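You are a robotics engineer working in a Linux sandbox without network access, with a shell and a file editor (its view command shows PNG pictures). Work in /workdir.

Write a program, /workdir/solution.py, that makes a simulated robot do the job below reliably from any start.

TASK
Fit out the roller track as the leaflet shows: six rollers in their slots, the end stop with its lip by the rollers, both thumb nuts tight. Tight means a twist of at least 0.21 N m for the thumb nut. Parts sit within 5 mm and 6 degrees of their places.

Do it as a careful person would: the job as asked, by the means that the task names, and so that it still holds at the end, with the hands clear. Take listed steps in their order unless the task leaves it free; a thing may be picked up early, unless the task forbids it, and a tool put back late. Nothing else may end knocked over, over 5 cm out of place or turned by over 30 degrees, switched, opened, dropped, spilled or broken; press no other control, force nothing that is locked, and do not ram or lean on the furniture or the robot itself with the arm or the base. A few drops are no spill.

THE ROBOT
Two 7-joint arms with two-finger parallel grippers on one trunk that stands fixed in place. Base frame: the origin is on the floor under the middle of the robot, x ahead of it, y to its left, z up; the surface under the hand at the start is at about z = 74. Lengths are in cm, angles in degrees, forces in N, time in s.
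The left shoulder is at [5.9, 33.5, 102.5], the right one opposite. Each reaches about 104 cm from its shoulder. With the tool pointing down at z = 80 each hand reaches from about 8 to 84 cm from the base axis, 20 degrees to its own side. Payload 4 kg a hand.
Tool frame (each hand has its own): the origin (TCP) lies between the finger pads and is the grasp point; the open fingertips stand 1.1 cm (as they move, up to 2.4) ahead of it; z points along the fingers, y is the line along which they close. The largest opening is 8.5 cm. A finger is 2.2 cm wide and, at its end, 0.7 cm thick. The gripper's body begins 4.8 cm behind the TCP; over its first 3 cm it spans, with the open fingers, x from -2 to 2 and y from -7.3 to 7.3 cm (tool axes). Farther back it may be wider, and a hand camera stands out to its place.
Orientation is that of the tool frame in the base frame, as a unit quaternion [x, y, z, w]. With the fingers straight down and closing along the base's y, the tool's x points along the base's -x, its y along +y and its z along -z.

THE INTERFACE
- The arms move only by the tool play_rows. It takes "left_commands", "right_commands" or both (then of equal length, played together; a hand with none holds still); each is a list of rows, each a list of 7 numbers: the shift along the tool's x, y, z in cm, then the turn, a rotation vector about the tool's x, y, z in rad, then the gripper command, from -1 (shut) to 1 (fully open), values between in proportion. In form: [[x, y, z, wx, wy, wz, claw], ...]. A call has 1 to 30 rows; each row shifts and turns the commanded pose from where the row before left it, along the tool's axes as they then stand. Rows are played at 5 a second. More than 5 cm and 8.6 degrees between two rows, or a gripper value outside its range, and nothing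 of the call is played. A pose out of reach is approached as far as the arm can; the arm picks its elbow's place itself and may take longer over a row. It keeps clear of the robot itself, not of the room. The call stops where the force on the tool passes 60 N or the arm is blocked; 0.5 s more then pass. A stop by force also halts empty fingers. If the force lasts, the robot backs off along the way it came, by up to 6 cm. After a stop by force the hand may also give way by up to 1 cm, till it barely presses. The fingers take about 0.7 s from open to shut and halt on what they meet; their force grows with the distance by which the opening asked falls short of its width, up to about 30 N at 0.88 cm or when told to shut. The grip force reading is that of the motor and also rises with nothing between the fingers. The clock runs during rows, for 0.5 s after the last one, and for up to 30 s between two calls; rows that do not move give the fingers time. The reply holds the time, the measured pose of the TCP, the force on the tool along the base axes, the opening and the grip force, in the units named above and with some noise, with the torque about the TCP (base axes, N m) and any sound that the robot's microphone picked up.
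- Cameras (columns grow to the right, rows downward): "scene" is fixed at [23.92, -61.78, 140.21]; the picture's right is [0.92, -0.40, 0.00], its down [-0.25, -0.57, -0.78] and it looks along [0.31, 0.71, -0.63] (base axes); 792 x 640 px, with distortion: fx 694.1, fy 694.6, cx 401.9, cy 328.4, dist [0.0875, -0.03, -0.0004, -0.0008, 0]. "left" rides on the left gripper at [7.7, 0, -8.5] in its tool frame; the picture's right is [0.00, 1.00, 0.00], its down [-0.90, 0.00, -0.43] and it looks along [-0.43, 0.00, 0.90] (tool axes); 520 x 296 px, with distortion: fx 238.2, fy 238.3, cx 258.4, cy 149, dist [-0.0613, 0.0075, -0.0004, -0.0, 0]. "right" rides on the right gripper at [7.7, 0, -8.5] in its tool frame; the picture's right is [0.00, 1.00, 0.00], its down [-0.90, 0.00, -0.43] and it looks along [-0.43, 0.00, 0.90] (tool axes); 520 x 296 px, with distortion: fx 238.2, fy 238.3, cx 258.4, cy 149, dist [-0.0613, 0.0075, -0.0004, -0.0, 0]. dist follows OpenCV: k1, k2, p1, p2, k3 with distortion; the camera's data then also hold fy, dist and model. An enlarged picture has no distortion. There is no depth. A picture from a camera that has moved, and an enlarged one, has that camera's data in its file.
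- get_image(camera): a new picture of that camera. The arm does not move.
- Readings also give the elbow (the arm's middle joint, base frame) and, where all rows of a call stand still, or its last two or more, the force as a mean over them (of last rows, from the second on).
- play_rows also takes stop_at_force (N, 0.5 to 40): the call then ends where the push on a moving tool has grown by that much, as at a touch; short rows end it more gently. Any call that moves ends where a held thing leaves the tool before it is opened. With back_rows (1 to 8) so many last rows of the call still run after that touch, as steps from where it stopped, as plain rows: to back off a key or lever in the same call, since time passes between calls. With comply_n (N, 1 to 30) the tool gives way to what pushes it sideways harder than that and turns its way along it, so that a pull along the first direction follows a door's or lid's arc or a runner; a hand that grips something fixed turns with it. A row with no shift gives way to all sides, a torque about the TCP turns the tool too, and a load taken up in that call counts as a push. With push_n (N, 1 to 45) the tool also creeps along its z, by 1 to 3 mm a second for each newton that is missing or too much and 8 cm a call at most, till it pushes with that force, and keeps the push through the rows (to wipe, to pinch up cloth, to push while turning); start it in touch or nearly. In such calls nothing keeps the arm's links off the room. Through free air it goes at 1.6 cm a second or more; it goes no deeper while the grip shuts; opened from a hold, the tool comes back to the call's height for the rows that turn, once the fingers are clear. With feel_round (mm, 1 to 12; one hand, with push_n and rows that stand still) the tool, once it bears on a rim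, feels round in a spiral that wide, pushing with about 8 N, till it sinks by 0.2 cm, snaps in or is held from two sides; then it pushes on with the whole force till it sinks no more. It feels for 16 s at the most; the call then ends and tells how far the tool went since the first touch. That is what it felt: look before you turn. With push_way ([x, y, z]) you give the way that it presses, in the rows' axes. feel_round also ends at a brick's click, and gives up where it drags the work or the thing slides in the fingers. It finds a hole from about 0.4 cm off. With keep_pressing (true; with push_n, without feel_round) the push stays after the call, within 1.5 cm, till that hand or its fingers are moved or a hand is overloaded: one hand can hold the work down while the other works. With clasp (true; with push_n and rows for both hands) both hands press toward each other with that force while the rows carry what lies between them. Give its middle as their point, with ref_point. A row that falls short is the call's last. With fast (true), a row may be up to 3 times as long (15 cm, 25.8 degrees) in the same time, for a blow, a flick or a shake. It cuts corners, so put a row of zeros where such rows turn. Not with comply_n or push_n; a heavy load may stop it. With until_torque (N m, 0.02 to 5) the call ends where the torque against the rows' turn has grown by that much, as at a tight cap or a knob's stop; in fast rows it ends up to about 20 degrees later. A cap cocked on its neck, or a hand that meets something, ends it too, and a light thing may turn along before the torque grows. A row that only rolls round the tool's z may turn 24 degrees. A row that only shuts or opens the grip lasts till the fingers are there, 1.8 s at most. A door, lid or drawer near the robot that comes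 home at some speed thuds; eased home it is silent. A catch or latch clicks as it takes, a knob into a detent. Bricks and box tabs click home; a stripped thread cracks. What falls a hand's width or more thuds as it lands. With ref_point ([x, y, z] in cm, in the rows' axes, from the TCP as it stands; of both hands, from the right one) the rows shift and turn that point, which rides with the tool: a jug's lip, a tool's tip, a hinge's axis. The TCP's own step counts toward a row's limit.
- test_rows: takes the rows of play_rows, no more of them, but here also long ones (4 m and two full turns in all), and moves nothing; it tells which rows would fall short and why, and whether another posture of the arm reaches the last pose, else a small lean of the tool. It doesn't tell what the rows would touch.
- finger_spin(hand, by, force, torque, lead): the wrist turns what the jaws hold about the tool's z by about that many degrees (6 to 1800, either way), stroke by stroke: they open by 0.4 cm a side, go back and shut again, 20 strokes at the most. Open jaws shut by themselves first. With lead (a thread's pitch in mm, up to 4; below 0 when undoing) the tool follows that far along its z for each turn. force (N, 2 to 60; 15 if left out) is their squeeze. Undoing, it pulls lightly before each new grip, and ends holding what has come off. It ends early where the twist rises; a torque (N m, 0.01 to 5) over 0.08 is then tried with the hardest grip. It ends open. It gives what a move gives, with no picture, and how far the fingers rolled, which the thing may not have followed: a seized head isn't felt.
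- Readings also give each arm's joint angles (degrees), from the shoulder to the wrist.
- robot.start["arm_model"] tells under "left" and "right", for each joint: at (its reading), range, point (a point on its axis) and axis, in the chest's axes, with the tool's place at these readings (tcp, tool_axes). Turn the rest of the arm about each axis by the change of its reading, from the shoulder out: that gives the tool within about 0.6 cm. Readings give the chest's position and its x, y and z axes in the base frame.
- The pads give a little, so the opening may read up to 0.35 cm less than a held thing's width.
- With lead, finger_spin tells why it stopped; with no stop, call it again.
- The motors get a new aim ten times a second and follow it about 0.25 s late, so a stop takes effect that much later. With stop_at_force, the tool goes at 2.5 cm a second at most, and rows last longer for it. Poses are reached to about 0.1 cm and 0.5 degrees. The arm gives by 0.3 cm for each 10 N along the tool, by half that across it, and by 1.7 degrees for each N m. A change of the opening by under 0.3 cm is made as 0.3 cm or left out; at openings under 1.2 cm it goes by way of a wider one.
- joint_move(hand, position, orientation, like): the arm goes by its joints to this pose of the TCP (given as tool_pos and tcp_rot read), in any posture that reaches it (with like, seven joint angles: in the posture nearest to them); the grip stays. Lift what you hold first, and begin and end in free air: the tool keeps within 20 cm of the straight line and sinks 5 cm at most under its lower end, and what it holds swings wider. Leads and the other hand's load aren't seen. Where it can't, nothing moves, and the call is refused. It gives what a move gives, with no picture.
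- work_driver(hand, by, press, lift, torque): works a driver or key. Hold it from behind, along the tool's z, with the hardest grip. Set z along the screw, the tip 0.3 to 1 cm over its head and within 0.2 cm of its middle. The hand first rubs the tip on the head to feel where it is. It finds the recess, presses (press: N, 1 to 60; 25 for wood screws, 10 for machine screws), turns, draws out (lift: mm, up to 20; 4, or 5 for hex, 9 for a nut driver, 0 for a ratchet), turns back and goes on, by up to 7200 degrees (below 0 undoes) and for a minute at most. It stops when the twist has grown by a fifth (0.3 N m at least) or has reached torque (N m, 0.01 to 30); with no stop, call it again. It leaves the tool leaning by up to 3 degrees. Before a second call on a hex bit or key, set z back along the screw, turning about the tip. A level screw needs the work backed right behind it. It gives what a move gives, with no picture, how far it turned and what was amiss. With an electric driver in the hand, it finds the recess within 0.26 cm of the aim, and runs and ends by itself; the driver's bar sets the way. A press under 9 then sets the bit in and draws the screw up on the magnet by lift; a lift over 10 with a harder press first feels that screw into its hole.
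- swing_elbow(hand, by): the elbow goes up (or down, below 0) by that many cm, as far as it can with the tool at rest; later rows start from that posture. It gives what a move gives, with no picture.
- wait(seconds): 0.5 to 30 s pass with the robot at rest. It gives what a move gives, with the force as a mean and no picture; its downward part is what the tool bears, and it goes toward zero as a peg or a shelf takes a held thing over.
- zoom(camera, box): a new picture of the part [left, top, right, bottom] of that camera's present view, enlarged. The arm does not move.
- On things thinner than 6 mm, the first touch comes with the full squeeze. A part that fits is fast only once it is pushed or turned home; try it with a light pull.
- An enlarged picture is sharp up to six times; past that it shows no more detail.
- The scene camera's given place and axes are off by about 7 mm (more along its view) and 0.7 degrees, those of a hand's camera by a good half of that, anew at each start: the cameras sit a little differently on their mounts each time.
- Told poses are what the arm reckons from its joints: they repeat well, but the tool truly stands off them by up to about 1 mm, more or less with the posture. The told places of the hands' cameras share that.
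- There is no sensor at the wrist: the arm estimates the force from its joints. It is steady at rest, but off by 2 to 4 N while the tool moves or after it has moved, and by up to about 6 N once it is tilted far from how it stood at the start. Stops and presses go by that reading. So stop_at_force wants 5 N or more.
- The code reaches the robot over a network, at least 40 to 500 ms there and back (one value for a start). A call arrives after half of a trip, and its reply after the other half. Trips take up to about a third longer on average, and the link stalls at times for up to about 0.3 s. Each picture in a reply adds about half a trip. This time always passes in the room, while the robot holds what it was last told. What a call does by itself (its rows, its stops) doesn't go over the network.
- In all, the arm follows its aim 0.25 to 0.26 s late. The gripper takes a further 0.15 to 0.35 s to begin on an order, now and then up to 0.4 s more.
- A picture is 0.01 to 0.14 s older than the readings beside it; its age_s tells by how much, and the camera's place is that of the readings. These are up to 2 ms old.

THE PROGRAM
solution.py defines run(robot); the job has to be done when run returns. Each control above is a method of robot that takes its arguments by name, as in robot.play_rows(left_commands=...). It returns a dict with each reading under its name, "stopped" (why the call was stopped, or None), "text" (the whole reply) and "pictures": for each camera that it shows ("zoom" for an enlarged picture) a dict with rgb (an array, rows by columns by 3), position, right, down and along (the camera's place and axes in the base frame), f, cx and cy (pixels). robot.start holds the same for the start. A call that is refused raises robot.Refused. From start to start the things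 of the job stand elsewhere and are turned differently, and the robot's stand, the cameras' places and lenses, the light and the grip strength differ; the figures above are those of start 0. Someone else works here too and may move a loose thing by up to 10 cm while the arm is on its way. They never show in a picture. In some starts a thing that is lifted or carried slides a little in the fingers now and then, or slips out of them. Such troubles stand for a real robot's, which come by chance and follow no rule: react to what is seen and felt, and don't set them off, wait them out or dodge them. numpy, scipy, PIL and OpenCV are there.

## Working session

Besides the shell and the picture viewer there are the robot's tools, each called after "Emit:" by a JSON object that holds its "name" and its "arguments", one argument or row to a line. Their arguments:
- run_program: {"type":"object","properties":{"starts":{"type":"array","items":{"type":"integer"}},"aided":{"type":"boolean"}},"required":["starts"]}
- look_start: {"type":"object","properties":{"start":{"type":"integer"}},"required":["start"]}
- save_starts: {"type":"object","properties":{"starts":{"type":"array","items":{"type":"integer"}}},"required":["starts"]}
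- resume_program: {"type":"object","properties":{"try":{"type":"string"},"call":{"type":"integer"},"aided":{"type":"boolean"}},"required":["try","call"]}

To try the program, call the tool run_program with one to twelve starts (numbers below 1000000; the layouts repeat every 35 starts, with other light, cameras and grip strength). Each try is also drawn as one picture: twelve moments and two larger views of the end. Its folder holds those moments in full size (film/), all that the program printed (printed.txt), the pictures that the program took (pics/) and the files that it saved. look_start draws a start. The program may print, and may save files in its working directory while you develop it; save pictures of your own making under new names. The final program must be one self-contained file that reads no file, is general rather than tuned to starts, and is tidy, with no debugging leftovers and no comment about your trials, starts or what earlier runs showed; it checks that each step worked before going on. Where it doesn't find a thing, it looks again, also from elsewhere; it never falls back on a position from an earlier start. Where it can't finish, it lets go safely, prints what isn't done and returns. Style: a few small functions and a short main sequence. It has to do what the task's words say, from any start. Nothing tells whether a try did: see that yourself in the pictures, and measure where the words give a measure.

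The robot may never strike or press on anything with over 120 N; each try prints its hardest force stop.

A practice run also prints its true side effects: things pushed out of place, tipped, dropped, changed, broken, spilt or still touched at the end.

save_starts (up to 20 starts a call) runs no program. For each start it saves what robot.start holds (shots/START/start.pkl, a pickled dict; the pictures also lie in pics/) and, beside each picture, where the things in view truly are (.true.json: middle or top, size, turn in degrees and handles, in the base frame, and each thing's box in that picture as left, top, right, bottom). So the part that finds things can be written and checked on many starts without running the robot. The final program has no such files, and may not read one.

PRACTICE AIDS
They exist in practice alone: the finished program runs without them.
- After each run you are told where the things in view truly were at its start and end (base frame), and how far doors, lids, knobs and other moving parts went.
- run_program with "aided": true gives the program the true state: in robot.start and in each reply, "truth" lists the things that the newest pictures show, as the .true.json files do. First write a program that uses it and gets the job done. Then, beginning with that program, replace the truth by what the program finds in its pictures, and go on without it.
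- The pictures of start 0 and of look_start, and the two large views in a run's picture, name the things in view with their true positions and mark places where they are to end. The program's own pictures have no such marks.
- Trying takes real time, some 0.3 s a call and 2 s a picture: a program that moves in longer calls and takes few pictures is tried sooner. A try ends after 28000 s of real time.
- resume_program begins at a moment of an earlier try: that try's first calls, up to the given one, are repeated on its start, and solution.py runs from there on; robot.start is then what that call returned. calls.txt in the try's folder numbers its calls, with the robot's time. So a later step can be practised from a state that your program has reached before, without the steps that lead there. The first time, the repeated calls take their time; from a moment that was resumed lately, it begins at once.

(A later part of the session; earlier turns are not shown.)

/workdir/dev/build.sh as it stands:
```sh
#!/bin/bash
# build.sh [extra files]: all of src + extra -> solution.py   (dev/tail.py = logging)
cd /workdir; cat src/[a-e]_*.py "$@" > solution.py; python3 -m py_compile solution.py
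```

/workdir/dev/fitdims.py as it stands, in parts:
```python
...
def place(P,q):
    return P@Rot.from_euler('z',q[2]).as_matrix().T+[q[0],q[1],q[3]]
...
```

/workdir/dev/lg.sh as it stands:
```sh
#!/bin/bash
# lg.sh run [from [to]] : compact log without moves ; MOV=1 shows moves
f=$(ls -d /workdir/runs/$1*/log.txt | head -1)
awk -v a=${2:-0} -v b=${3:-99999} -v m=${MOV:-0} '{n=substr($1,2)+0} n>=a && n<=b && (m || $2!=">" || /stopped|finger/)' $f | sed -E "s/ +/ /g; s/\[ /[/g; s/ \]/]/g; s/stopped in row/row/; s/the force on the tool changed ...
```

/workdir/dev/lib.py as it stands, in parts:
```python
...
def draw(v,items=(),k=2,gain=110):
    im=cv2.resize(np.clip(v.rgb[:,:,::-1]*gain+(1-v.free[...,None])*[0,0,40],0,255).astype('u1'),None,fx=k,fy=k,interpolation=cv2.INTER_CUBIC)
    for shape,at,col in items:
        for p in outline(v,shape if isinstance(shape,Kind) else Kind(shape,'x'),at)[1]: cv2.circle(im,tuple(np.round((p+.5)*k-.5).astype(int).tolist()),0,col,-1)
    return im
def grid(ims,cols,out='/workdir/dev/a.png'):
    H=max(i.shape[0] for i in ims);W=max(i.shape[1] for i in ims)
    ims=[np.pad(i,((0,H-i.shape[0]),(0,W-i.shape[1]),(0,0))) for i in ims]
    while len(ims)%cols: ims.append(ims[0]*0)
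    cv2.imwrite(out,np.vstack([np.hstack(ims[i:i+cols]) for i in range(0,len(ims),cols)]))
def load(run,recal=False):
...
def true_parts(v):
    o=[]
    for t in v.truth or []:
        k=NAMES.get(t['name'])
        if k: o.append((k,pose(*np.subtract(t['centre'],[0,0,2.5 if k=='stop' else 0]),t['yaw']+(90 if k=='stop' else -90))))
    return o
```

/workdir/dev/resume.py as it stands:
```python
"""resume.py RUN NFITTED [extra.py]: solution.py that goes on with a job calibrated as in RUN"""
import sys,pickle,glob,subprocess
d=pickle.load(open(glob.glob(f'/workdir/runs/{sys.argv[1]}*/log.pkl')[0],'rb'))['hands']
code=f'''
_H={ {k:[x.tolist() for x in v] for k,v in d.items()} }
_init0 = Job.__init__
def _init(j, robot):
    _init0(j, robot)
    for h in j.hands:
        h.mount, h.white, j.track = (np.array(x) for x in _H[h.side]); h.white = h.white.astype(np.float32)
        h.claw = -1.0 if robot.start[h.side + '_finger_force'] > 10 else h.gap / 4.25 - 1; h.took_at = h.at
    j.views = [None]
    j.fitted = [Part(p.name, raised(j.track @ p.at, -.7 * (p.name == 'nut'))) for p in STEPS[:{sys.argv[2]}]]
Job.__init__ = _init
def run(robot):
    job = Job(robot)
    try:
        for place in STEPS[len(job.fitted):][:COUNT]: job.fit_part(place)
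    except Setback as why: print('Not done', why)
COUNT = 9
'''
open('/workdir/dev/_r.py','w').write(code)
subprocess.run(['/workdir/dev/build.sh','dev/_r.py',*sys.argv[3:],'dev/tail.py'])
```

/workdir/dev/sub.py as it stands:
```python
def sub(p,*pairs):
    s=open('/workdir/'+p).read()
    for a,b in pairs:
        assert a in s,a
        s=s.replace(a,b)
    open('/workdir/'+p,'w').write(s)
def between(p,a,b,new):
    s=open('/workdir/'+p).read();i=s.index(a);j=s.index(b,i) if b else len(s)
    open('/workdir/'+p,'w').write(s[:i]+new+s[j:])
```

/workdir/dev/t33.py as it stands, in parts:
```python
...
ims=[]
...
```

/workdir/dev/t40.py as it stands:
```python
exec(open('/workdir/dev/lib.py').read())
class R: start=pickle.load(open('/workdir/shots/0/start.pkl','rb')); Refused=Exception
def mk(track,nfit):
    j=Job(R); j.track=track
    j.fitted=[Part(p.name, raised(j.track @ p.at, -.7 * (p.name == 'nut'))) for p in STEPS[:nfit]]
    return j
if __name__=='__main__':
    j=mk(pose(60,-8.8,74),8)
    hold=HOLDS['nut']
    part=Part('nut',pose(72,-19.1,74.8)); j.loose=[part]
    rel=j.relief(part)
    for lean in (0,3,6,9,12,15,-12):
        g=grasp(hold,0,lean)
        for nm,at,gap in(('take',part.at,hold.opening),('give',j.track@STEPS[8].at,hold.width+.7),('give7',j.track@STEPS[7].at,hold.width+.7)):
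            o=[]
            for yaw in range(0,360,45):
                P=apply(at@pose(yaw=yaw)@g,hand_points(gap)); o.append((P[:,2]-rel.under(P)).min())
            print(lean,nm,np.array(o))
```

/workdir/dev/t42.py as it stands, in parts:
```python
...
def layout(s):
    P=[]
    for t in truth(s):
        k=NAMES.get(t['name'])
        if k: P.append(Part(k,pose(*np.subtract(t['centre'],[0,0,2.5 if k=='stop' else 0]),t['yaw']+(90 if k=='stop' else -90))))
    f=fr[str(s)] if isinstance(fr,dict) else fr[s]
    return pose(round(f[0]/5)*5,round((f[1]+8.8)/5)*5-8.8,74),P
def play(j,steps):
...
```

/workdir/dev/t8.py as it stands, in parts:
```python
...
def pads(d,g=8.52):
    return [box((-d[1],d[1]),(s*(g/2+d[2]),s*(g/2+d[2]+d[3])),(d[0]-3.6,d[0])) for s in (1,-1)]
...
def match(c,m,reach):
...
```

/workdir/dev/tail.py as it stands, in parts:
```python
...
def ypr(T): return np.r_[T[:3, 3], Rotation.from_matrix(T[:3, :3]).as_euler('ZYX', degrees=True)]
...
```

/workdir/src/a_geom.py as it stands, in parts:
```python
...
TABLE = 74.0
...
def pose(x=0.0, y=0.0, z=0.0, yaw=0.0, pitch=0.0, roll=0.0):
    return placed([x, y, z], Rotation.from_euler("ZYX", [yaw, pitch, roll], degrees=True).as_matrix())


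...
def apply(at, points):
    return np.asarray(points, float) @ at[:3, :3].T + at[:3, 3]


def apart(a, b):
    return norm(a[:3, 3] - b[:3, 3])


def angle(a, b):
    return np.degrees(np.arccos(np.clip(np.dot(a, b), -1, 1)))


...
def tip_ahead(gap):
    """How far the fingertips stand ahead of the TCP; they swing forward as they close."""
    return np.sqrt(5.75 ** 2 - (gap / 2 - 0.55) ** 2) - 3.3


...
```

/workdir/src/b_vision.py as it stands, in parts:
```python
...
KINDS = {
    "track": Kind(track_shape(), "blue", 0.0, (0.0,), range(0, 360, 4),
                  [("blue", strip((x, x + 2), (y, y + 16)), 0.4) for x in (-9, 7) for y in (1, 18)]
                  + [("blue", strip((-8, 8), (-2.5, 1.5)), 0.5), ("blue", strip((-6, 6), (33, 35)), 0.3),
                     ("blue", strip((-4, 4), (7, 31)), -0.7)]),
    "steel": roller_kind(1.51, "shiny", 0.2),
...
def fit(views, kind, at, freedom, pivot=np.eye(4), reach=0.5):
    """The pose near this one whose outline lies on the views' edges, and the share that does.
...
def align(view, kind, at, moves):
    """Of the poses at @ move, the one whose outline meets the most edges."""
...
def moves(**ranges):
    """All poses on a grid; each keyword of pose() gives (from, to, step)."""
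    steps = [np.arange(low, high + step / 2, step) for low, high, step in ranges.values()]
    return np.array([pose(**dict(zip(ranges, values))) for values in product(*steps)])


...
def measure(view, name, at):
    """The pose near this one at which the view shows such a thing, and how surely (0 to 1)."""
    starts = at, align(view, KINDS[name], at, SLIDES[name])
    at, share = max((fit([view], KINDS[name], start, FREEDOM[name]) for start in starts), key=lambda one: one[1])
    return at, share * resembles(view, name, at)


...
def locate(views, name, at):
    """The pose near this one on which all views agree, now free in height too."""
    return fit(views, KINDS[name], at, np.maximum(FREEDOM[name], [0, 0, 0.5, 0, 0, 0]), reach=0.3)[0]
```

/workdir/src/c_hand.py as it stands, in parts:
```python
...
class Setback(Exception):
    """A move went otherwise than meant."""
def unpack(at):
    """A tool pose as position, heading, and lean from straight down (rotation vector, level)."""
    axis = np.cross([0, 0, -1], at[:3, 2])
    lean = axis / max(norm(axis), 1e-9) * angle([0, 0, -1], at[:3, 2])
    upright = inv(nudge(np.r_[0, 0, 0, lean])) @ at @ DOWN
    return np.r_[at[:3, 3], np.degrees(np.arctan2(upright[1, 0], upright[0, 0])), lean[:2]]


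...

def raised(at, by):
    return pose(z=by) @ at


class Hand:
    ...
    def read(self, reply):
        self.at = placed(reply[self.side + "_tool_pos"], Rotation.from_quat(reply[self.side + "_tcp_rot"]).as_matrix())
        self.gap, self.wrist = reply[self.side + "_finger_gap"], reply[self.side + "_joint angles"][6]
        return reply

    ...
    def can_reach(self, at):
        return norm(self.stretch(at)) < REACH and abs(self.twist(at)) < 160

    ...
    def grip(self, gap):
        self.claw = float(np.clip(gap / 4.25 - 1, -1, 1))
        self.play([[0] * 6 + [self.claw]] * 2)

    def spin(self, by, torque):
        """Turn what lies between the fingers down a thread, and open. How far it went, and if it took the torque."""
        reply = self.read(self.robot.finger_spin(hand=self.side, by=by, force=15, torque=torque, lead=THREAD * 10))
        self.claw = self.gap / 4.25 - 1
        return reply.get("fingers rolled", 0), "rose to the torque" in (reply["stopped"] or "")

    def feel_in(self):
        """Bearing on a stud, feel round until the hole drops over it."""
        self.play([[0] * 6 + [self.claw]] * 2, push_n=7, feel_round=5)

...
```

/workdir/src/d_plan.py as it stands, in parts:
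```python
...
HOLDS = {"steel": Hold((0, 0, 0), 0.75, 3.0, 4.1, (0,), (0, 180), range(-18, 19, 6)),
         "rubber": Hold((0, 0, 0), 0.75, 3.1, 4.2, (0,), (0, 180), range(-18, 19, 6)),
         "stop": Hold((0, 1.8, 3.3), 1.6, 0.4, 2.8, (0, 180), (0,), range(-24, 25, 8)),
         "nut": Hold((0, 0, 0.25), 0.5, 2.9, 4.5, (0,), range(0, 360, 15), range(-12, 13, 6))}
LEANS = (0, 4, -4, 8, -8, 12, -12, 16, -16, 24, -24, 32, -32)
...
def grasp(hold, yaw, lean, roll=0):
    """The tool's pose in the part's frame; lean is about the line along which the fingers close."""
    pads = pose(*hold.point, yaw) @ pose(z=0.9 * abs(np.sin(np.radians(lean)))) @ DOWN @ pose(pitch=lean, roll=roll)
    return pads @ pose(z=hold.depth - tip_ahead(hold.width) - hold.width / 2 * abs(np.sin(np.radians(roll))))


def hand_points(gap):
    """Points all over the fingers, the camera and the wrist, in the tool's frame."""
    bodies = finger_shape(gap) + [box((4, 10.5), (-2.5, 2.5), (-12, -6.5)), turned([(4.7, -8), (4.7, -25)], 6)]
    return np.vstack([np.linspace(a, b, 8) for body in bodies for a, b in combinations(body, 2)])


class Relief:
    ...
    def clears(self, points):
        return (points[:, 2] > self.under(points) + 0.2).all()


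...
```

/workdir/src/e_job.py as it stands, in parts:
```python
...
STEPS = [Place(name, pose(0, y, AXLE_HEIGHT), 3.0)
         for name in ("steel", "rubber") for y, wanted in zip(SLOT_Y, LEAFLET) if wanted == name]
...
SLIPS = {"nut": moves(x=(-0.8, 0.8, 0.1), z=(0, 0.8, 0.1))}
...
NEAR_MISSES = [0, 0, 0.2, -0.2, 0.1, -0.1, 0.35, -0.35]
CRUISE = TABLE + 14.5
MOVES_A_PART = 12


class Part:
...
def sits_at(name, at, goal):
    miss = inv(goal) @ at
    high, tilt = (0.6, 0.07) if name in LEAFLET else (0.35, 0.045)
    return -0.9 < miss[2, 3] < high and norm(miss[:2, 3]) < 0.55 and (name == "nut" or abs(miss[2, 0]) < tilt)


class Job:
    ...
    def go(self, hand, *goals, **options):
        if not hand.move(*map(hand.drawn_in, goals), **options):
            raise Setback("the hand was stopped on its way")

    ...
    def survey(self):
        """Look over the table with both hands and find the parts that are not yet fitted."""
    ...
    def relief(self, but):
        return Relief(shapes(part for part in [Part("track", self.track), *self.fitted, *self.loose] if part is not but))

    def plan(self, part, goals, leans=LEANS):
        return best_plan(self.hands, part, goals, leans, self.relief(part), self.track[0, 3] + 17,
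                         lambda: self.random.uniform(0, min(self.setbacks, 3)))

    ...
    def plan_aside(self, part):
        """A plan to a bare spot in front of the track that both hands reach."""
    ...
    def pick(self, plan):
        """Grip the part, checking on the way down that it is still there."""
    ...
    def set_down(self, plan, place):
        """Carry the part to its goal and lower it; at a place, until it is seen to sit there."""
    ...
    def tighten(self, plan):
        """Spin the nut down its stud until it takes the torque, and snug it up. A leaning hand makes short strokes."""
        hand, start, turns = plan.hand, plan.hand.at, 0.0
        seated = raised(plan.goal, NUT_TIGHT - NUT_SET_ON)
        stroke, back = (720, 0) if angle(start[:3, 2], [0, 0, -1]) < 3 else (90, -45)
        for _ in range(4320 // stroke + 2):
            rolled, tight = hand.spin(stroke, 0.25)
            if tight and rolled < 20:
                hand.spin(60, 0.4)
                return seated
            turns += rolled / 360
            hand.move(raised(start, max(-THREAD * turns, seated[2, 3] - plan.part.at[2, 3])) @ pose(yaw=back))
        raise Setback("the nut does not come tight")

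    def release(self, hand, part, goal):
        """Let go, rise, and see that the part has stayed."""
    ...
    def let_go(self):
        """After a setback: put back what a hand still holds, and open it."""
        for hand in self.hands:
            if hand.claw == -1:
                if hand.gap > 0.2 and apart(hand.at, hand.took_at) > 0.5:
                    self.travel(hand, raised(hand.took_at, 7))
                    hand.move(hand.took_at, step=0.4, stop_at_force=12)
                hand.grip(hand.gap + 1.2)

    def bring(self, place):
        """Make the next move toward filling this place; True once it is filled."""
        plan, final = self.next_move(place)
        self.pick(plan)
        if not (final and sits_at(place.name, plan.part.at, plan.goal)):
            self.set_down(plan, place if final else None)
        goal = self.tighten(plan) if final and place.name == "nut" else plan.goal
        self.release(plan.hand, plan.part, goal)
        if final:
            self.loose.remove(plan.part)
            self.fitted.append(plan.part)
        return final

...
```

```bash
cd /workdir
python3 - <<'EOF'
exec(open('dev/sub.py').read())
sub('src/d_plan.py',
('range(0, 360, 15), range(-12, 13, 6))}','range(0, 360, 15), (0,))}'))
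sub('src/c_hand.py',
('''        self.play([[0] * 6 + [self.claw]] * 2, push_n=7, feel_round=5)''',
'''        self.play([[0] * 6 + [self.claw]] * 2, push_n=7, feel_round=5, push_way=(-self.at[2, :3]).tolist())'''),
('''def raised(at, by):''','''def leaning(at):
    return angle(at[:3, 2], [0, 0, -1])


def raised(at, by):'''),
('''* angle([0, 0, -1], at[:3, 2])''','* leaning(at)'))
sub('src/e_job.py',
('''(720, 0) if angle(start[:3, 2], [0, 0, -1]) < 3 else (90, -45)''','''(720, 0) if leaning(start) < UPRIGHT else (90, -45)'''),
('''            if tight and rolled < 20:''','''            if hand.gap < HOLDS["nut"].width:
                raise Setback("the fingers have lost the nut")
            if tight and rolled < 20:'''),
('''CRUISE = TABLE + 14.5
''','''CRUISE = TABLE + 14.5
UPRIGHT = 2.0
'''),
('''        """After a setback: put back what a hand still holds, and open it."""''','''        """After a setback: put back what a hand still holds, open it and rise."""'''),
('''                hand.grip(hand.gap + 1.2)
''','''                hand.grip(hand.gap + 1.2)
            if hand.at[2, 3] < CRUISE - 1:
                self.go(hand, raised(hand.at, CRUISE - hand.at[2, 3]), step=1.5)
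'''),
('''        if not (final and sits_at(place.name, plan.part.at, plan.goal)):
            self.set_down(plan, place if final else None)
        goal =''','''        if not (final and sits_at(place.name, plan.part.at, plan.goal)):
            self.set_down(plan, place if final else None)
            if place.name == "nut" and leaning(plan.hand.at) > UPRIGHT:
                final = False  # it is gripped anew for turning, as upright as the arm allows
        goal ='''))
EOF
cat > dev/t45.py <<'EOF'
# where can a nut on the table be taken (for an aside move or a direct one)? map in the track's frame
exec(open('/workdir/dev/t40.py').read().split("if __name__")[0])
j=mk(pose(float(sys.argv[1]),float(sys.argv[2]),74),int(sys.argv[3]))
spot=j.track@pose(-14.5,6,.8,90)
print('    '+''.join(str(abs(y))[-1] for y in range(-10,42,1)))
for x in (16,14,13,12,11,10,9,8.7,5,3,0,-3,-5,-8.7,-9,-10,-11,-12,-13):
    o=''
    for y in range(-10,42,1):
        part=Part('nut',j.track@pose(x,y,.8));j.loose=[part]
        if abs(y-16)<10 and y%5: o+=' ';continue
        rel=j.relief(part);pts=hand_points(HOLDS['nut'].opening);c='#'
        for lean in LEANS:
            if any(h.can_reach(raised(at,3)) and h.can_reach(at) and rel.clears(apply(at,pts)) for t in HOLDS['nut'].turns for at in [part.at@grasp(HOLDS['nut'],t,lean)] for h in j.hands):
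                c=str(abs(lean)//4);break
        o+=c
    print(f'{x:4}'+o,flush=True)
EOF
time python3 dev/t45.py 60 -8.8 7
```

```text
    0987654321012345678901234567890123456789012345678901
  1601111111112222223   3    2    1    11000000000000000
  1400000000011111122   2    1    0    00000000000000000
  1300000000000111111   2    1    0    00000000000000000
  1200000000000000111   1    0    0    00000000000000000
  1100000000000000001   1    0    0    00000000000000000
  10000000001########   1    0    0    00000000000000000
   900000000#########   #    #    #    #313##31100000000
 8.700000000#########   #    #    #    #32###32200000000
   50000001##########   #    #    #    ############00000
   30000001##########   #    #    #    ###########200000
   00000001##########   #    #    #    ###########000000
  -30000001##########   #    #    #    ###########200000
  -50000001##########   #    #    #    ############00000
-8.700000000#########   #    #    #    #326##32200000000
  -9000000006########   #    #    #    #313##31100000000
 -100000000016#643##1   0    0    0    00000000000000000
 -1100000000000000000   0    0    0    00000000000000000
 -1200000000000000000   0    0    0    00000000000000000
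 -1300000000000000000   0    0    0    00000000000000000
real	0m29.802s
user	0m29.790s
sys	0m0.076s
```

```bash
cd /workdir && python3 dev/t42.py | sed -E 's/ (ste|rub)[lr]0\/0//g' ; python3 - <<'EOF'
exec(open('/workdir/dev/t42.py').read().split("if __name__=='__main__':\n  for")[0])
print([(s,tuple(ypr(inv(T)@p.at)[:2].round(1).tolist())) for s in range(35) for T,P in [layout(s)] for p in P if p.name=='nut'])
EOF
```

```text
0 [60.  -8.8] NUTl0/0 stol0/0 nutr0/0 nutr0/0 3s
1 [60.  -8.8] stol0/0 nutr6/6 nutr9/9 1s
2 [60.  -8.8] stol0/0 nutr6/6 nutl9/9 1s
3 [60.  -8.8] stol0/0 nutl9/9 nutr12/12 1s
4 [60.  -8.8] stol4/4 nutr0/0 nutr9/9 2s
5 [65.  -8.8] NUTl0/0 NUTr0/0 ster12/12 stol9/4 nutr3/3 nutr0/0 3s
6 [60.   1.2] stol0/0 nutr0/0 nutl3/3 2s
7 [ 60.  -18.8] stor18/16 nutr0/0 nutr0/0 1s
8 [60.  -8.8] stol0/0 nutr3/3 nutr9/9 2s
9 [60.  -8.8] NUTr0/0 stol0/0 nutr0/0 nutr9/9 3s
10 [60.  -8.8] STOl4/4 NUTr0/0 stol0/0 nutr0/0 nutr3/3 3s
11 [ 65.  -13.8] ster4/4 rubl4/4 stor33/32 nutr0/0 NUTr24/24 nutr0/0 1s
12 [ 60.  -13.8] NUTr0/0 stol0/0 nutr0/0 nutr9/9 3s
13 [ 65.  -18.8] NUTr0/0 rubl8/8 stor33/32 nutr0/0 nutr9/9 2s
14 [ 65.  -13.8] NUTr0/0 ster4/4 stol12/12 nutr0/0 nutr9/9 2s
15 [60.  -3.8] stol0/0 nutl3/3 nutl6/6 2s
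16 [60.  -8.8] NUTl0/0 stol0/0 nutr0/0 nutr9/9 2s
17 [60.  -8.8] NUTr0/0 stol8/8 nutr0/0 nutr0/0 2s
18 [60.   1.2] NUTl0/0 stol0/0 nutl0/0 nutl6/6 3s
19 [ 60.  -13.8] STOl4/4 stol0/0 nutr3/3 nutl9/9 2s
20 [ 65.  -18.8] NUTr0/0 rubl8/8 STOl16/16 stor0/0 nutr0/0 NUTr16/16 nutr0/0 3s
21 [ 60.  -18.8] NUTr0/0 stor24/24 nutr0/0 nutr0/0 2s
22 [60.  -3.8] NUTl0/0 ster12/12 stol0/0 nutr0/0 nutl3/3 2s
23 [ 65.  -13.8] ster4/4 rubr13/12 STOl0/0 stor0/0 nutr3/3 NUTr24/24 nutr0/0 2s
24 [70.  -8.8] NUTl0/0 NUTl0/0 ster24/24 ster8/8 rubr4/4 stol20/12 nutr9/9 nutr0/0 3s
25 [ 60.  -13.8] stol0/0 nutr0/0 nutr3/3 2s
26 [60.  -8.8] NUTl0/0 stol0/0 nutr0/0 nutr3/3 2s
27 [60.  -3.8] NUTl0/0 NUTl0/0 stel8/8 stol0/0 nutr0/0 nutr0/0 4s
28 [ 65.  -13.8] NUTr0/0 ster4/4 stol14/12 nutr0/0 NUTr24/24 nutr0/0 2s
29 [60.  -8.8] stol8/8 nutr0/0 nutr9/9 1s
30 [60.  -8.8] NUTl0/0 stol0/0 nutr0/0 nutr6/6 3s
31 [ 65.  -13.8] NUTr4/4 ster4/4 rubl4/4 stor33/32 nutr0/0 nutr0/0 2s
32 [60.  -8.8] stol0/0 nutr0/0 nutr12/12 2s
33 [60.  -8.8] NUTl0/0 stol0/0 nutr0/0 nutr6/6 3s
34 [60.  -8.8] STOl0/0 stor0/0 nutr0/0 nutr6/6 2s
[(0, (-2.0, 20.7)), (0, (12.0, -7.4)), (1, (15.3, 6.0)), (1, (16.1, -1.4)), (2, (16.9, 17.0)), (2, (15.4, 1.5)), (3, (14.3, 14.0)), (3, (16.2, 7.0)), (4, (15.4, 7.5)), (4, (12.0, -1.2)), (5, (1.5, 23.5)), (5, (-1.8, 7.6)), (6, (15.8, 12.9)), (6, (10.7, -5.1)), (7, (11.7, 7.1)), (7, (12.0, -0.3)), (8, (15.7, 5.9)), (8, (10.3, 8.9)), (9, (2.4, 9.5)), (9, (16.5, 3.8)), (10, (10.3, 7.6)), (10, (3.3, 8.2)), (11, (17.1, 4.5)), (11, (4.9, -6.6)), (12, (-0.5, 8.6)), (12, (14.6, 11.7)), (13, (14.8, 3.5)), (13, (1.6, 14.7)), (14, (1.9, 9.9)), (14, (13.6, 3.3)), (15, (15.1, 15.4)), (15, (14.7, 7.9)), (16, (1.4, 17.3)), (16, (14.5, 7.6)), (17, (1.5, 14.6)), (17, (12.9, -6.6)), (18, (2.6, 15.5)), (18, (16.2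, 6.9)), (19, (16.7, 18.2)), (19, (14.5, 5.8)), (20, (14.4, 16.8)), (20, (-2.2, 11.4)), (21, (-2.9, 12.0)), (21, (13.2, 4.7)), (22, (2.4, 10.0)), (22, (12.5, 8.8)), (23, (15.8, 19.2)), (23, (13.7, -11.3)), (24, (1.7, 22.7)), (24, (-0.3, 16.7)), (25, (14.9, -4.5)), (25, (12.2, 8.4)), (26, (0.5, 17.8)), (26, (13.6, 0.5)), (27, (-1.9, 9.2)), (27, (-0.2, 17.3)), (28, (16.7, 13.3)), (28, (3.0, 9.7)), (29, (17.5, 2.3)), (29, (6.9, -12.3)), (30, (-1.9, 16.8)), (30, (14.4, 5.6)), (31, (2.1, 20.7)), (31, (6.9, -6.7)), (32, (17.2, 7.2)), (32, (13.2, -7.3)), (33, (2.1, 20.5)), (33, (13.3, 6.3)), (34, (13.9, 3.6)), (34, (15.0, -5.1))]
```

```bash
cd /workdir && cat > dev/e4.py <<'EOF'

def run(robot):
    job = Job(robot); job.survey()
    def nut():
        robot.get_image(camera=hand.side)
        return [(t['centre'], t['yaw']) for t in LOG.truth if t['name'] == 'thumb nut' and t['centre'][2] > 79 and t['centre'][0] < 60]
    place = STEPS[8]; part = job.loose[0]; seat = job.track @ place.at
    plan = job.plan_aside(part); job.pick(plan); job.set_down(plan, None); job.release(plan.hand, part, plan.goal)
    plan = job.plan(part, [seat], (12, -12)); job.pick(plan); job.set_down(plan, place); job.release(plan.hand, part, plan.goal)
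    plan = job.plan(part, [seat], (9, -9)); hand = plan.hand; job.pick(plan); print('sits', sits_at('nut', part.at, plan.goal))
    goal = job.tighten(plan); print('after leaning', nut()); job.release(hand, part, goal)
    plan = job.plan(part, [goal], (0,)); hand = plan.hand; job.pick(plan); print('regripped', nut())
    for tq in (.1, .15, .21, .25, .3, .4, .4):
        print(tq, hand.spin(60, tq), nut())
EOF
python3 dev/resume.py 015_start77 8 dev/e4.py
```

```text
(no output)
```

Emit:
{"name": "resume_program", "arguments": {
  "try": "015_start77",
  "call": 185,
  "aided": true
}}

```text
start 77: the program ran to its end; ended at 691 s after 64 calls; force stops 0; side effects: none; picture: runs/018_start77/film.png
truly, at the start (base frame, cm): steel roller middle [49.2, -34.4, 76.3], turned 99.0 degrees; steel roller middle [64.6, 36.5, 76.3], turned 106.0 degrees; steel roller middle [50.1, -40.5, 76.3], turned 99.0 degrees; rubber roller middle [66.2, 30.5, 76.3], turned 106.0 degrees; steel roller middle [67.9, 24.5, 76.3], turned 106.0 degrees; rubber roller middle [48.3, -28.3, 76.3], turned 99.0 degrees; end stop middle [75.0, 7.8, 76.5], turned 9.0 degrees; thumb nut middle [71.7, -11.7, 74.8], turned 145.0 degrees; thumb nut middle [72.0, -19.1, 74.8], turned -172.0 degrees; roller board middle [66.2, 30.5, 74.6], turned -74.0 degrees; roller board middle [49.2, -34.4, 74.6], turned -81.0 degrees; tape hub middle [55.3, -50.6, 76.4], turned 90.0 degrees; hub board middle [60.0, -56.0, 74.6], turned -90.0 degrees; tape hub middle [64.7, -56.0, 76.4], turned 90.0 degrees; tape hub middle [55.3, -61.4, 76.4], turned 90.0 degrees; address label middle [54.5, 52.5, 81.5], turned -90.0 degrees
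truly, at the end (base frame, cm): steel roller middle [60.1, 3.0, 78.0], turned 90.0 degrees; steel roller middle [60.1, 8.0, 78.0], turned 90.0 degrees; steel roller middle [60.1, -7.0, 78.0], turned 90.0 degrees; rubber roller middle [60.1, -12.0, 78.0], turned 90.0 degrees; steel roller middle [60.2, 13.1, 78.0], turned 90.0 degrees; rubber roller middle [60.1, -2.0, 78.0], turned 90.0 degrees; end stop middle [60.0, -18.8, 81.5], turned -90.0 degrees; thumb nut middle [67.6, -18.8, 80.2], turned -35.0 degrees; thumb nut middle [54.4, -18.9, 80.9], turned -78.0 degrees; roller board middle [49.2, -34.4, 74.6], turned -81.0 degrees; address label middle [54.5, 52.5, 81.5], turned -90.0 degrees; teal mailer right inner wall middle [37.3, 59.2, 74.1], turned to 0.0 degrees (shut 90.0, open 0.0); label feeder middle [58.6, 52.5, 77.7], turned -90.0 degrees; teal mailer right wall top middle [37.3, 62.4, 74.1], turned to 0.0 degrees (shut 90.0, open 0.0); teal mailer right outer wall middle [37.3, 65.7, 74.1], turned to -0.0 degrees (shut 90.0, open 0.0); tape hub middle [55.3, -50.6, 76.4], turned 90.0 degrees
truly, parts that move: teal mailer right inner wall turns from 90 (shut) to 0 (open) degrees: 0 at the start, 0 to 0 on the way, 0 at the end; teal mailer right wall top turns from 90 (shut) to 0 (open) degrees: 0 at the start, 0 to 0 on the way, 0 at the end; teal mailer right outer wall turns from 90 (shut) to 0 (open) degrees: -0 at the start, -0 to -0 on the way, -0 at the end
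 line 991, in run
    _run(LOG)
    ~~~~^^^^^
  File "solution.py", line 913, in run
    plan = job.plan(part, [seat], (12, -12)); job.pick(plan); job.set_down(plan, place); job.release(plan.hand, part, plan.goal)
                                                                                         ~~~~~~~~~~~^^^^^^^^^^^^^^^^^^^^^^^^^^^^
  File "solution.py", line 956, in new
    try: r = old(*a, **k)
             ~~~^^^^^^^^^
  File "solution.py", line 833, in release
    raise Setback("the part has not stayed where it was put")
<run_path>.Setback: the part has not stayed where it was put
```

```bash
cd /workdir && MOV=1 W=250 dev/lg.sh 018 50 64 | head -24; grep -E '^\[(6[0-2])\].*feel' runs/018_start77/log.txt | sed -E 's/ +/ /g'
```

```text
[50] > play_r r 4 {saf: 10} t=672.6 [45.18 -21.81 77.04 -164.86 2.94 -11.65] gap 4.56 F [1.4, .8, 1.7] Tz .07 q7 -13.4 
[51] > play_r r 2 t=674.1 [45.17 -21.82 77.05 -164.98 2.93 -11.66] gap 2.96 F [1.5, .6, 1.9] Tz .07 q7 -13.4 
[51] gripping nut gap 2.96 ERR [.02 -.05 -.01] .0 true [45.5, -21.7, 74.8] tilt 0
[52] > play_r r 10 t=676.8 [52.04 -19.02 88.44 -164.98 3.4 -11.71] gap 2.96 F [-.1, 1.5, .7] Tz -.01 q7 -9.1 
[53] sight nut slip [-.05 0 .02 0 0 -.] goal [.02 -.02 . -.03] miss [.08 .05 5.24 .19] sh [.74 .74 .74 .79] ERR [-.02 -.02 -.06] .0 true [52.4, -18.9, 86.2] tilt 1
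[54] > play_r r 7 t=679.3 [52.13 -18.95 84.31 -164.86 3.04 -11.52] gap 2.96 F [.6, .2, 1.8] Tz .04 q7 -10.9 
[55] sight nut slip [-.83 .01 .85 . . -.] goal [-.01 -.03 . -.02] miss [.55 .02 .14 -.08] sh [.54 .54 .8 .61] ERR [-.61 -.23 -1.06] .0 true [52.5, -18.8, 82.1] tilt 0
[56] > play_r r 3 t=681.1 [52.68 -18.72 85.34 -164.86 3.15 -11.51] gap 2.96 F [1.4, -.7, .9] Tz .17 q7 -10.6 
[57] > play_r r 2 t=682.2 [52.62 -18.83 85.19 -164.86 3.04 -11.52] gap 2.96 F [1.1, -.3, 1.3] Tz .1 q7 -10.5 
[58] > play_r r 2 t=683.3 [52.63 -18.8 85.34 -165.32 3.23 -11.63] gap 2.96 F [2.1, -.4, 1.1] Tz .11 q7 -10.6 
[59] > play_r r 2 t=684.6 [52.71 -18.83 85.21 -165.32 3.23 -11.63] gap 2.96 F [1.6, -.1, .8] Tz .22 q7 -10.5 
[60] > play_r r 6 {saf: 7} t=686.5 [52.65 -18.75 83.85 -164.75 2.93 -11.53] gap 2.96 F [2.4, .6, 1.4] Tz -.01 q7 -11.0 
[61] sight nut slip [-.88 .01 .88 . . -.] goal [-.02 -.03 . -.01] miss [.03 -.02 -.37 -.1] sh [.53 .81 .83 .64] ERR [-.63 -.25 -1.07] .0 true [53.0, -18.6, 81.6] tilt 0
[62] > play_r r 2 t=688.4 [52.65 -18.75 83.86 -164.75 2.93 -11.53] gap 3.63 F [2.4, .4, 1.4] Tz -.02 q7 -11.0 
[63] > play_r r 8 t=690.7 [52.58 -18.71 91.94 -164.75 2.92 -11.42] gap 3.63 F [1.0, 1.4, 1.3] Tz -.07 q7 -8.5 
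[64] measure nut [52.43 -18.83 80.9 -164.97 . .] sh .00 [. .] ERR [-1.97 .07 .] .0 true [54.4, -18.9, 80.9] tilt 90
[64] SETBACK in release the part has not stayed where it was put
[64] Traceback (most recent call last):
[64] END cpu 2
```

```bash
cd /workdir && cat dev/t33.py; cat > dev/t46.py <<'EOF'
exec(open('/workdir/dev/lib.py').read())
V=load('018');ims=[]
give=grasp(HOLDS['nut'],0,-12)
for n in (53,55,61):
    v=V[n];u=unpack(v.tool)
    give=grasp(HOLDS['nut'],0,12)
    if abs((v.tool@inv(give))[2,2])<.99: give=grasp(HOLDS['nut'],0,-12)
    meant=v.tool@inv(give);pads=give@pose(z=tip_ahead(2.9)-.5)
    al=align(v,KINDS['nut'],meant,pads@SLIPS['nut']@inv(pads))
    im=draw(v,[(KINDS['nut'],meant,(0,255,0)),(KINDS['nut'],al,(0,0,255))],5,150)[400:1200,950:1650]
    ims.append(im)
grid(ims,3)
EOF
python3 dev/t46.py
```

```text
# full pictures with true outlines
exec(open('/workdir/dev/lib.py').read())
ims=[]
for a in sys.argv[1:]:
    run,ns=a.split(':');V=load(run)
    for n in map(int,ns.split(',')):
        v=V[min(V,key=lambda k:abs(k-n))]
        im=draw(v,[(KINDS[k],at,(0,255,0)) for k,at in true_parts(v) if apart(at,v.tool)<11],1.5,170)
        cv2.putText(im,f'{run[-2:]} {v.n}',(5,20),0,.7,(0,255,255),2);ims.append(im)
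grid(ims,2)
```

View /workdir/dev/a.png

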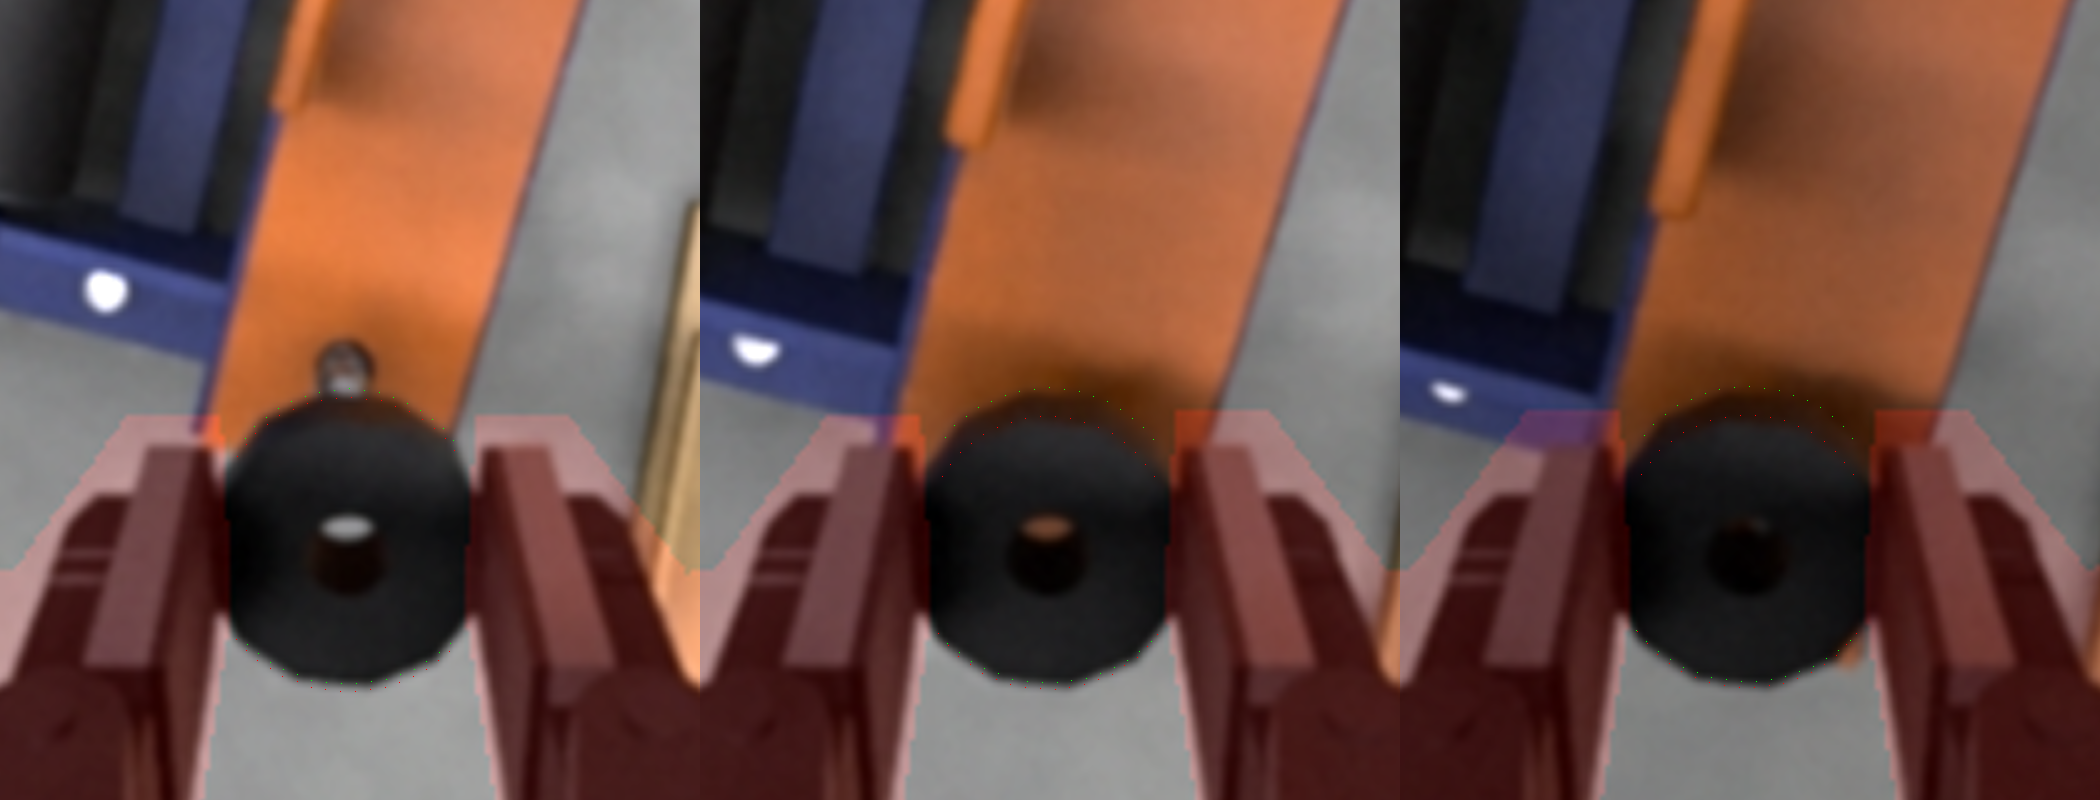

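```bash
cd /workdir && cat dev/t28.py dev/t35.py dev/t29.py
```

```text
# offline replay of the in-grip fit
exec(open('/workdir/dev/lib.py').read())
import re
old=dict(HOLDS);old['steel']=HOLDS['steel']._replace(depth=1.05);old['rubber']=HOLDS['rubber']._replace(depth=1.05)
D=[]
for d in sorted(glob.glob('/workdir/runs/014*')):
    run=d.split('/')[-1];V=load(run);nom=None
    for l in open(d+'/log.txt'):
        if 'PLAN' in l: nom=None
        if m:=re.match(r'\[(\d+)\] sight (\w+) .*true (\[.*\]) tilt',l):
            v=V[int(m[1])];name=m[2];true=min((at for k,at in true_parts(v) if k==name),key=lambda a:apart(a,v.tool))
            if nom is None:
                nom=min((inv(grasp(old[name],y,le)) for y in old[name].yaws for le in LEANS),key=lambda h:angle((v.tool@h)[:3,2],[0,0,1])+(angle((v.tool@h)[:3,1],true[:3,1]) if name=='stop' else 0))
                if name=='stop': nom=min((inv(grasp(old[name],y,le)) for y in old[name].yaws for le in LEANS),key=lambda h:angle((v.tool@h)[:3,2],[0,0,1])+angle((v.tool@h)[:3,1],[0,1,0]))
            D.append((run,v,name,nom,true))
def test(label,kinds):
    E={}
    for run,v,name,held,true in D:
        kind,hold=kinds[name],old[name];pads=inv(held)@pose(z=tip_ahead(hold.width)-hold.depth)
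        starts=v.tool@held,align(v,kind,v.tool@held,pads@SLIPS[name]@inv(pads))
        fits=[fit([v],kind,s,[0.15,0.02,0.06,0.1,0.6*(name!='nut'),0.1],pads,0.3) for s in starts]
        mid=lambda a:apply(a,[0,0,2.5*(name=='stop')])
        e=[v.tool[:3,:3].T@(mid(a)-mid(true)) for a in (starts[0],fits[0][0],fits[1][0])]
        E.setdefault(name,[]).append(np.r_[e[0][[0,2]],e[1][[0,2]],e[2][[0,2]],fits[0][1],fits[1][1]-fits[0][1]])
        if abs(e[1]).max()>.25 or (abs(e[2]).max()>.25 and fits[1][1]>fits[0][1]) or fits[0][1]<.45: print('   ',run,v.n,name,E[name][-1])
    for k,e in E.items():
        e=np.array(e);print(label,k,len(e),'mean',e.mean(0),'sd',e.std(0),'max',abs(e).max(0)[:6])
if __name__=='__main__':
    test('seams',KINDS)
    test('none',{k:v._replace(seams=()) for k,v in KINDS.items()})
# replay of release / pick measurements: errors and shares
import sys
exec(open('/workdir/dev/lib.py').read())
import re
R=[]
for d in sorted(glob.glob('/workdir/runs/015*')):
    run=d.split('/')[-1];V=load(run);L=open(d+'/log.txt').read().split('\n')
    for i,l in enumerate(L[:-1]):
        m=re.match(r'\[(\d+)\] measure (\w+) \[([^]]*)\].*true (\[.*\])',l)
        if not m or run[-2:]=='94' and int(m[1])>230: continue
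        v=V[int(m[1])];name=m[2];true=min((at for k,at in true_parts(v) if k==name),key=lambda a:apart(a,v.tool))
        if apart(true,v.tool)>14: continue
        R.append((run,v,name,true,name+(' placed' if true[2,3]>77.5 else ' loose')+(' near' if apart(true,v.tool)<6.5 else '')))
def test(label,kinds=None,only=''):
    E={}
    if kinds: KINDS.update(kinds)
    for run,v,name,true,tag in R:
        if only not in tag: continue
        at,sh=measure(v,name,true);b=locate([v],name,at)
        E.setdefault(tag,[]).append(np.r_[(inv(true)@b)[:3,3],ypr(inv(true)@b)[3],sh])
    for k,e in sorted(E.items()):
        e=np.array(e);print(f'{label} {k:18}',len(e),'mean',e.mean(0),'max',abs(e).max(0)[:4],'min share',np.sort(e[:,4])[:3])
if __name__=='__main__':
    test('base')
    import inspect
    src=open('/workdir/src/b_vision.py').read();src=src[src.index('def find_edges'):src.index('def edge_matches')]
    exec(src.replace("(here > 0.1)","(here > 0.03 + 0.07 * rgb[:, 5:-5].mean(axis=2))"));test('rel')
__name__='x';exec(open('/workdir/dev/t28.py').read())
rng=np.random.default_rng(0);E={}
for run,v,name,held0,true in D:
  for rep in range(2 if name!='stop' else 6):
    kind,hold=KINDS[name],old[name];P=pose(z=tip_ahead(hold.width)-hold.depth)
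    sl=np.array([rng.uniform(-.8,.8),rng.uniform(0,.7),rng.uniform(-12,12)*(rng.random()<.6)])*([.6,.6,0] if name=='nut' else 1)
    held=P@inv(pose(x=sl[0],z=sl[1],pitch=sl[2]))@inv(P)@held0;pads=inv(held)@P
    starts=v.tool@held,align(v,kind,v.tool@held,pads@SLIPS[name]@inv(pads))
    fits=[fit([v],kind,s,[0.15,0.02,0.06,0.1,0.6*(name!='nut'),0.1],pads,0.3) for s in starts]
    ref=fit([v],kind,v.tool@held0,[0.15,0.02,0.06,0.1,0.6*(name!='nut'),0.1],inv(held0)@P,0.3)[0]
    e=[ypr(inv(ref)@f[0])[[0,2,4]] for f in fits]
    E.setdefault(name,[]).append(np.r_[e[0],e[1],fits[0][1],fits[1][1],sl])
for k,e in E.items():
    e=np.array(e)
    for margin in (0,.05,.1,.15):
        c=np.where((e[:,7]>e[:,6]+margin)[:,None],e[:,3:6],e[:,:3])
        print(k,margin,len(e),'rms',np.sqrt((c**2).mean(0)),'bad',(abs(c)>[.25,.35,3]).any(1).mean().round(2))
    c=np.where((e[:,7]>e[:,6]+.1)[:,None],e[:,3:6],e[:,:3]);print(e[(abs(c)>[.25,.35,3]).any(1)][:8])
```

```bash
cd /workdir && cat > dev/t47.py <<'EOF'
# nut pictures (held and free): errors and shares under variants of the class
exec(open('/workdir/dev/lib.py').read())
import re
D=[];M=[]
for d in sorted(sum((glob.glob(f'/workdir/runs/{a}*') for a in ('014','015','018')),[])):
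    run=d.split('/')[-1];V=load(run)
    for l in open(d+'/log.txt'):
        if m:=re.match(r'\[(\d+)\] (sight|measure) nut .*true (\[.*\]) tilt (\d+)',l):
            v=V[int(m[1])];true=min((at for k,at in true_parts(v) if k=='nut'),key=lambda a:apart(a,v.tool))
            if int(m[4])>15 or apart(true,v.tool)>14 or run[-2:]=='94' and int(m[1])>230: continue
            if m[2]=='sight':
                give=min((grasp(HOLDS['nut'],0,le) for le in range(-32,33)),key=lambda g:angle((v.tool@inv(g))[:3,2],[0,0,1]))
                D.append((run,v,give,true))
            else: M.append((run,v,true))
def test(label,kind,slips,freedom=[0.15,0.02,0.06,0.1,0,0.1]):
    E=[];KINDS['nut']=kind
    for run,v,give,true in D:
        meant,pads=v.tool@inv(give),give@pose(z=tip_ahead(2.9)-.5)
        fits=[fit([v],kind,s,freedom,pads,.3) for s in (meant,align(v,kind,meant,pads@slips@inv(pads)))]
        at,sh=fits[int(fits[1][1]>fits[0][1]+.1)]
        E.append(np.r_[(v.tool[:3,:3].T@(at-true)[:3,3]),sh,fits[0][1]])
    e=np.array(E);print(label,'held',len(e),'mean',e.mean(0),'sd',e.std(0),'max',abs(e).max(0)[:3],'min',np.sort(e[:,4])[:4])
    E={}
    for run,v,true in M:
        at,sh=measure(v,'nut',true@pose(.2,-.2));b=locate([v],'nut',at)
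        E.setdefault(('stud' if true[2,3]>77 else 'table')+(' near' if apart(true,v.tool)<6.5 else ''),[]).append(np.r_[(b-true)[:3,3],sh])
    for k,e in sorted(E.items()):
        e=np.array(e);print('    ',k,len(e),'mean',e.mean(0),'max',abs(e).max(0)[:3],'min',np.sort(e[:,3])[:4])
if __name__=='__main__':
    K=KINDS['nut'];Z=moves(x=(-.2,.2,.1),z=(0,.8,.1))
    for v in [d[1] for d in D+M]:
        mx=cv2.GaussianBlur(v.rgb,(0,0),.6).max(axis=2);v.classes['black']=np.clip(-np.log(mx+.02),0,2);v.classes['black2']=np.clip(-np.log(mx+.02)+.3,0,2.5)
    test('old',K,SLIPS['nut']);test('old z',K,Z)
    test('max',K._replace(colour='black'),SLIPS['nut']);test('max z',K._replace(colour='black'),Z);test('max2 z',K._replace(colour='black2'),Z)
EOF
time python3 dev/t47.py
```

```text
old held 140 mean [-0.1  -0.    0.09  0.86  0.86] sd [0.11 0.04 0.12 0.13 0.14] max [0.85 0.15 0.91] min [0.48 0.53 0.53 0.54]
     stud 28 mean [-0.05  0.02 -0.14  0.73] max [0.17 0.12 0.33] min [0.   0.54 0.6  0.61]
     stud near 1 mean [-0.02  0.02 -0.06  0.63] max [0.02 0.02 0.06] min [0.63]
     table 54 mean [-0.03 -0.02 -0.13  0.99] max [0.17 0.22 0.32] min [0.82 0.86 0.92 1.  ]
     table near 43 mean [-0.03 -0.03 -0.09  0.92] max [0.18 0.13 0.22] min [0.64 0.71 0.75 0.75]
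old z held 140 mean [-0.09 -0.    0.08  0.86  0.86] sd [0.06 0.04 0.07 0.14 0.14] max [0.26 0.15 0.29] min [0.48 0.53 0.53 0.54]
     stud 28 mean [-0.05  0.02 -0.14  0.73] max [0.17 0.12 0.33] min [0.   0.54 0.6  0.61]
     stud near 1 mean [-0.02  0.02 -0.06  0.63] max [0.02 0.02 0.06] min [0.63]
     table 54 mean [-0.03 -0.02 -0.13  0.99] max [0.17 0.22 0.32] min [0.82 0.86 0.92 1.  ]
     table near 43 mean [-0.03 -0.03 -0.09  0.92] max [0.18 0.13 0.22] min [0.64 0.71 0.75 0.75]
max held 140 mean [-0.1  -0.    0.08  0.93  0.93] sd [0.06 0.04 0.07 0.08 0.08] max [0.28 0.15 0.29] min [0.61 0.69 0.7  0.73]
     stud 28 mean [-0.08  0.02 -0.18  0.95] max [0.23 0.15 0.35] min [0.   0.9  0.92 0.92]
     stud near 1 mean [-0.14  0.02 -0.15  0.9 ] max [0.14 0.02 0.15] min [0.9]
     table 54 mean [-0.03 -0.02 -0.13  0.99] max [0.17 0.22 0.32] min [0.82 0.86 0.9  1.  ]
     table near 43 mean [-0.03 -0.03 -0.09  0.92] max [0.17 0.13 0.21] min [0.66 0.7  0.73 0.77]
max z held 140 mean [-0.1  -0.    0.08  0.93  0.93] sd [0.06 0.04 0.07 0.08 0.08] max [0.28 0.15 0.29] min [0.61 0.69 0.7  0.73]
     stud 28 mean [-0.08  0.02 -0.18  0.95] max [0.23 0.15 0.35] min [0.   0.9  0.92 0.92]
     stud near 1 mean [-0.14  0.02 -0.15  0.9 ] max [0.14 0.02 0.15] min [0.9]
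     table 54 mean [-0.03 -0.02 -0.13  0.99] max [0.17 0.22 0.32] min [0.82 0.86 0.9  1.  ]
     table near 43 mean [-0.03 -0.03 -0.09  0.92] max [0.17 0.13 0.21] min [0.66 0.7  0.73 0.77]
max2 z held 140 mean [-0.1  -0.    0.08  0.94  0.94] sd [0.06 0.04 0.07 0.08 0.08] max [0.28 0.15 0.29] min [0.69 0.7  0.7  0.74]
     stud 28 mean [-0.08  0.02 -0.18  0.95] max [0.22 0.15 0.35] min [0.   0.9  0.92 0.92]
     stud near 1 mean [-0.14  0.02 -0.15  0.9 ] max [0.14 0.02 0.15] min [0.9]
     table 54 mean [-0.03 -0.02 -0.13  0.99] max [0.17 0.22 0.32] min [0.82 0.86 0.9  1.  ]
     table near 43 mean [-0.03 -0.03 -0.09  0.92] max [0.18 0.13 0.21] min [0.66 0.75 0.75 0.77]
real	0m41.924s
user	0m41.283s
sys	0m4.152s
```

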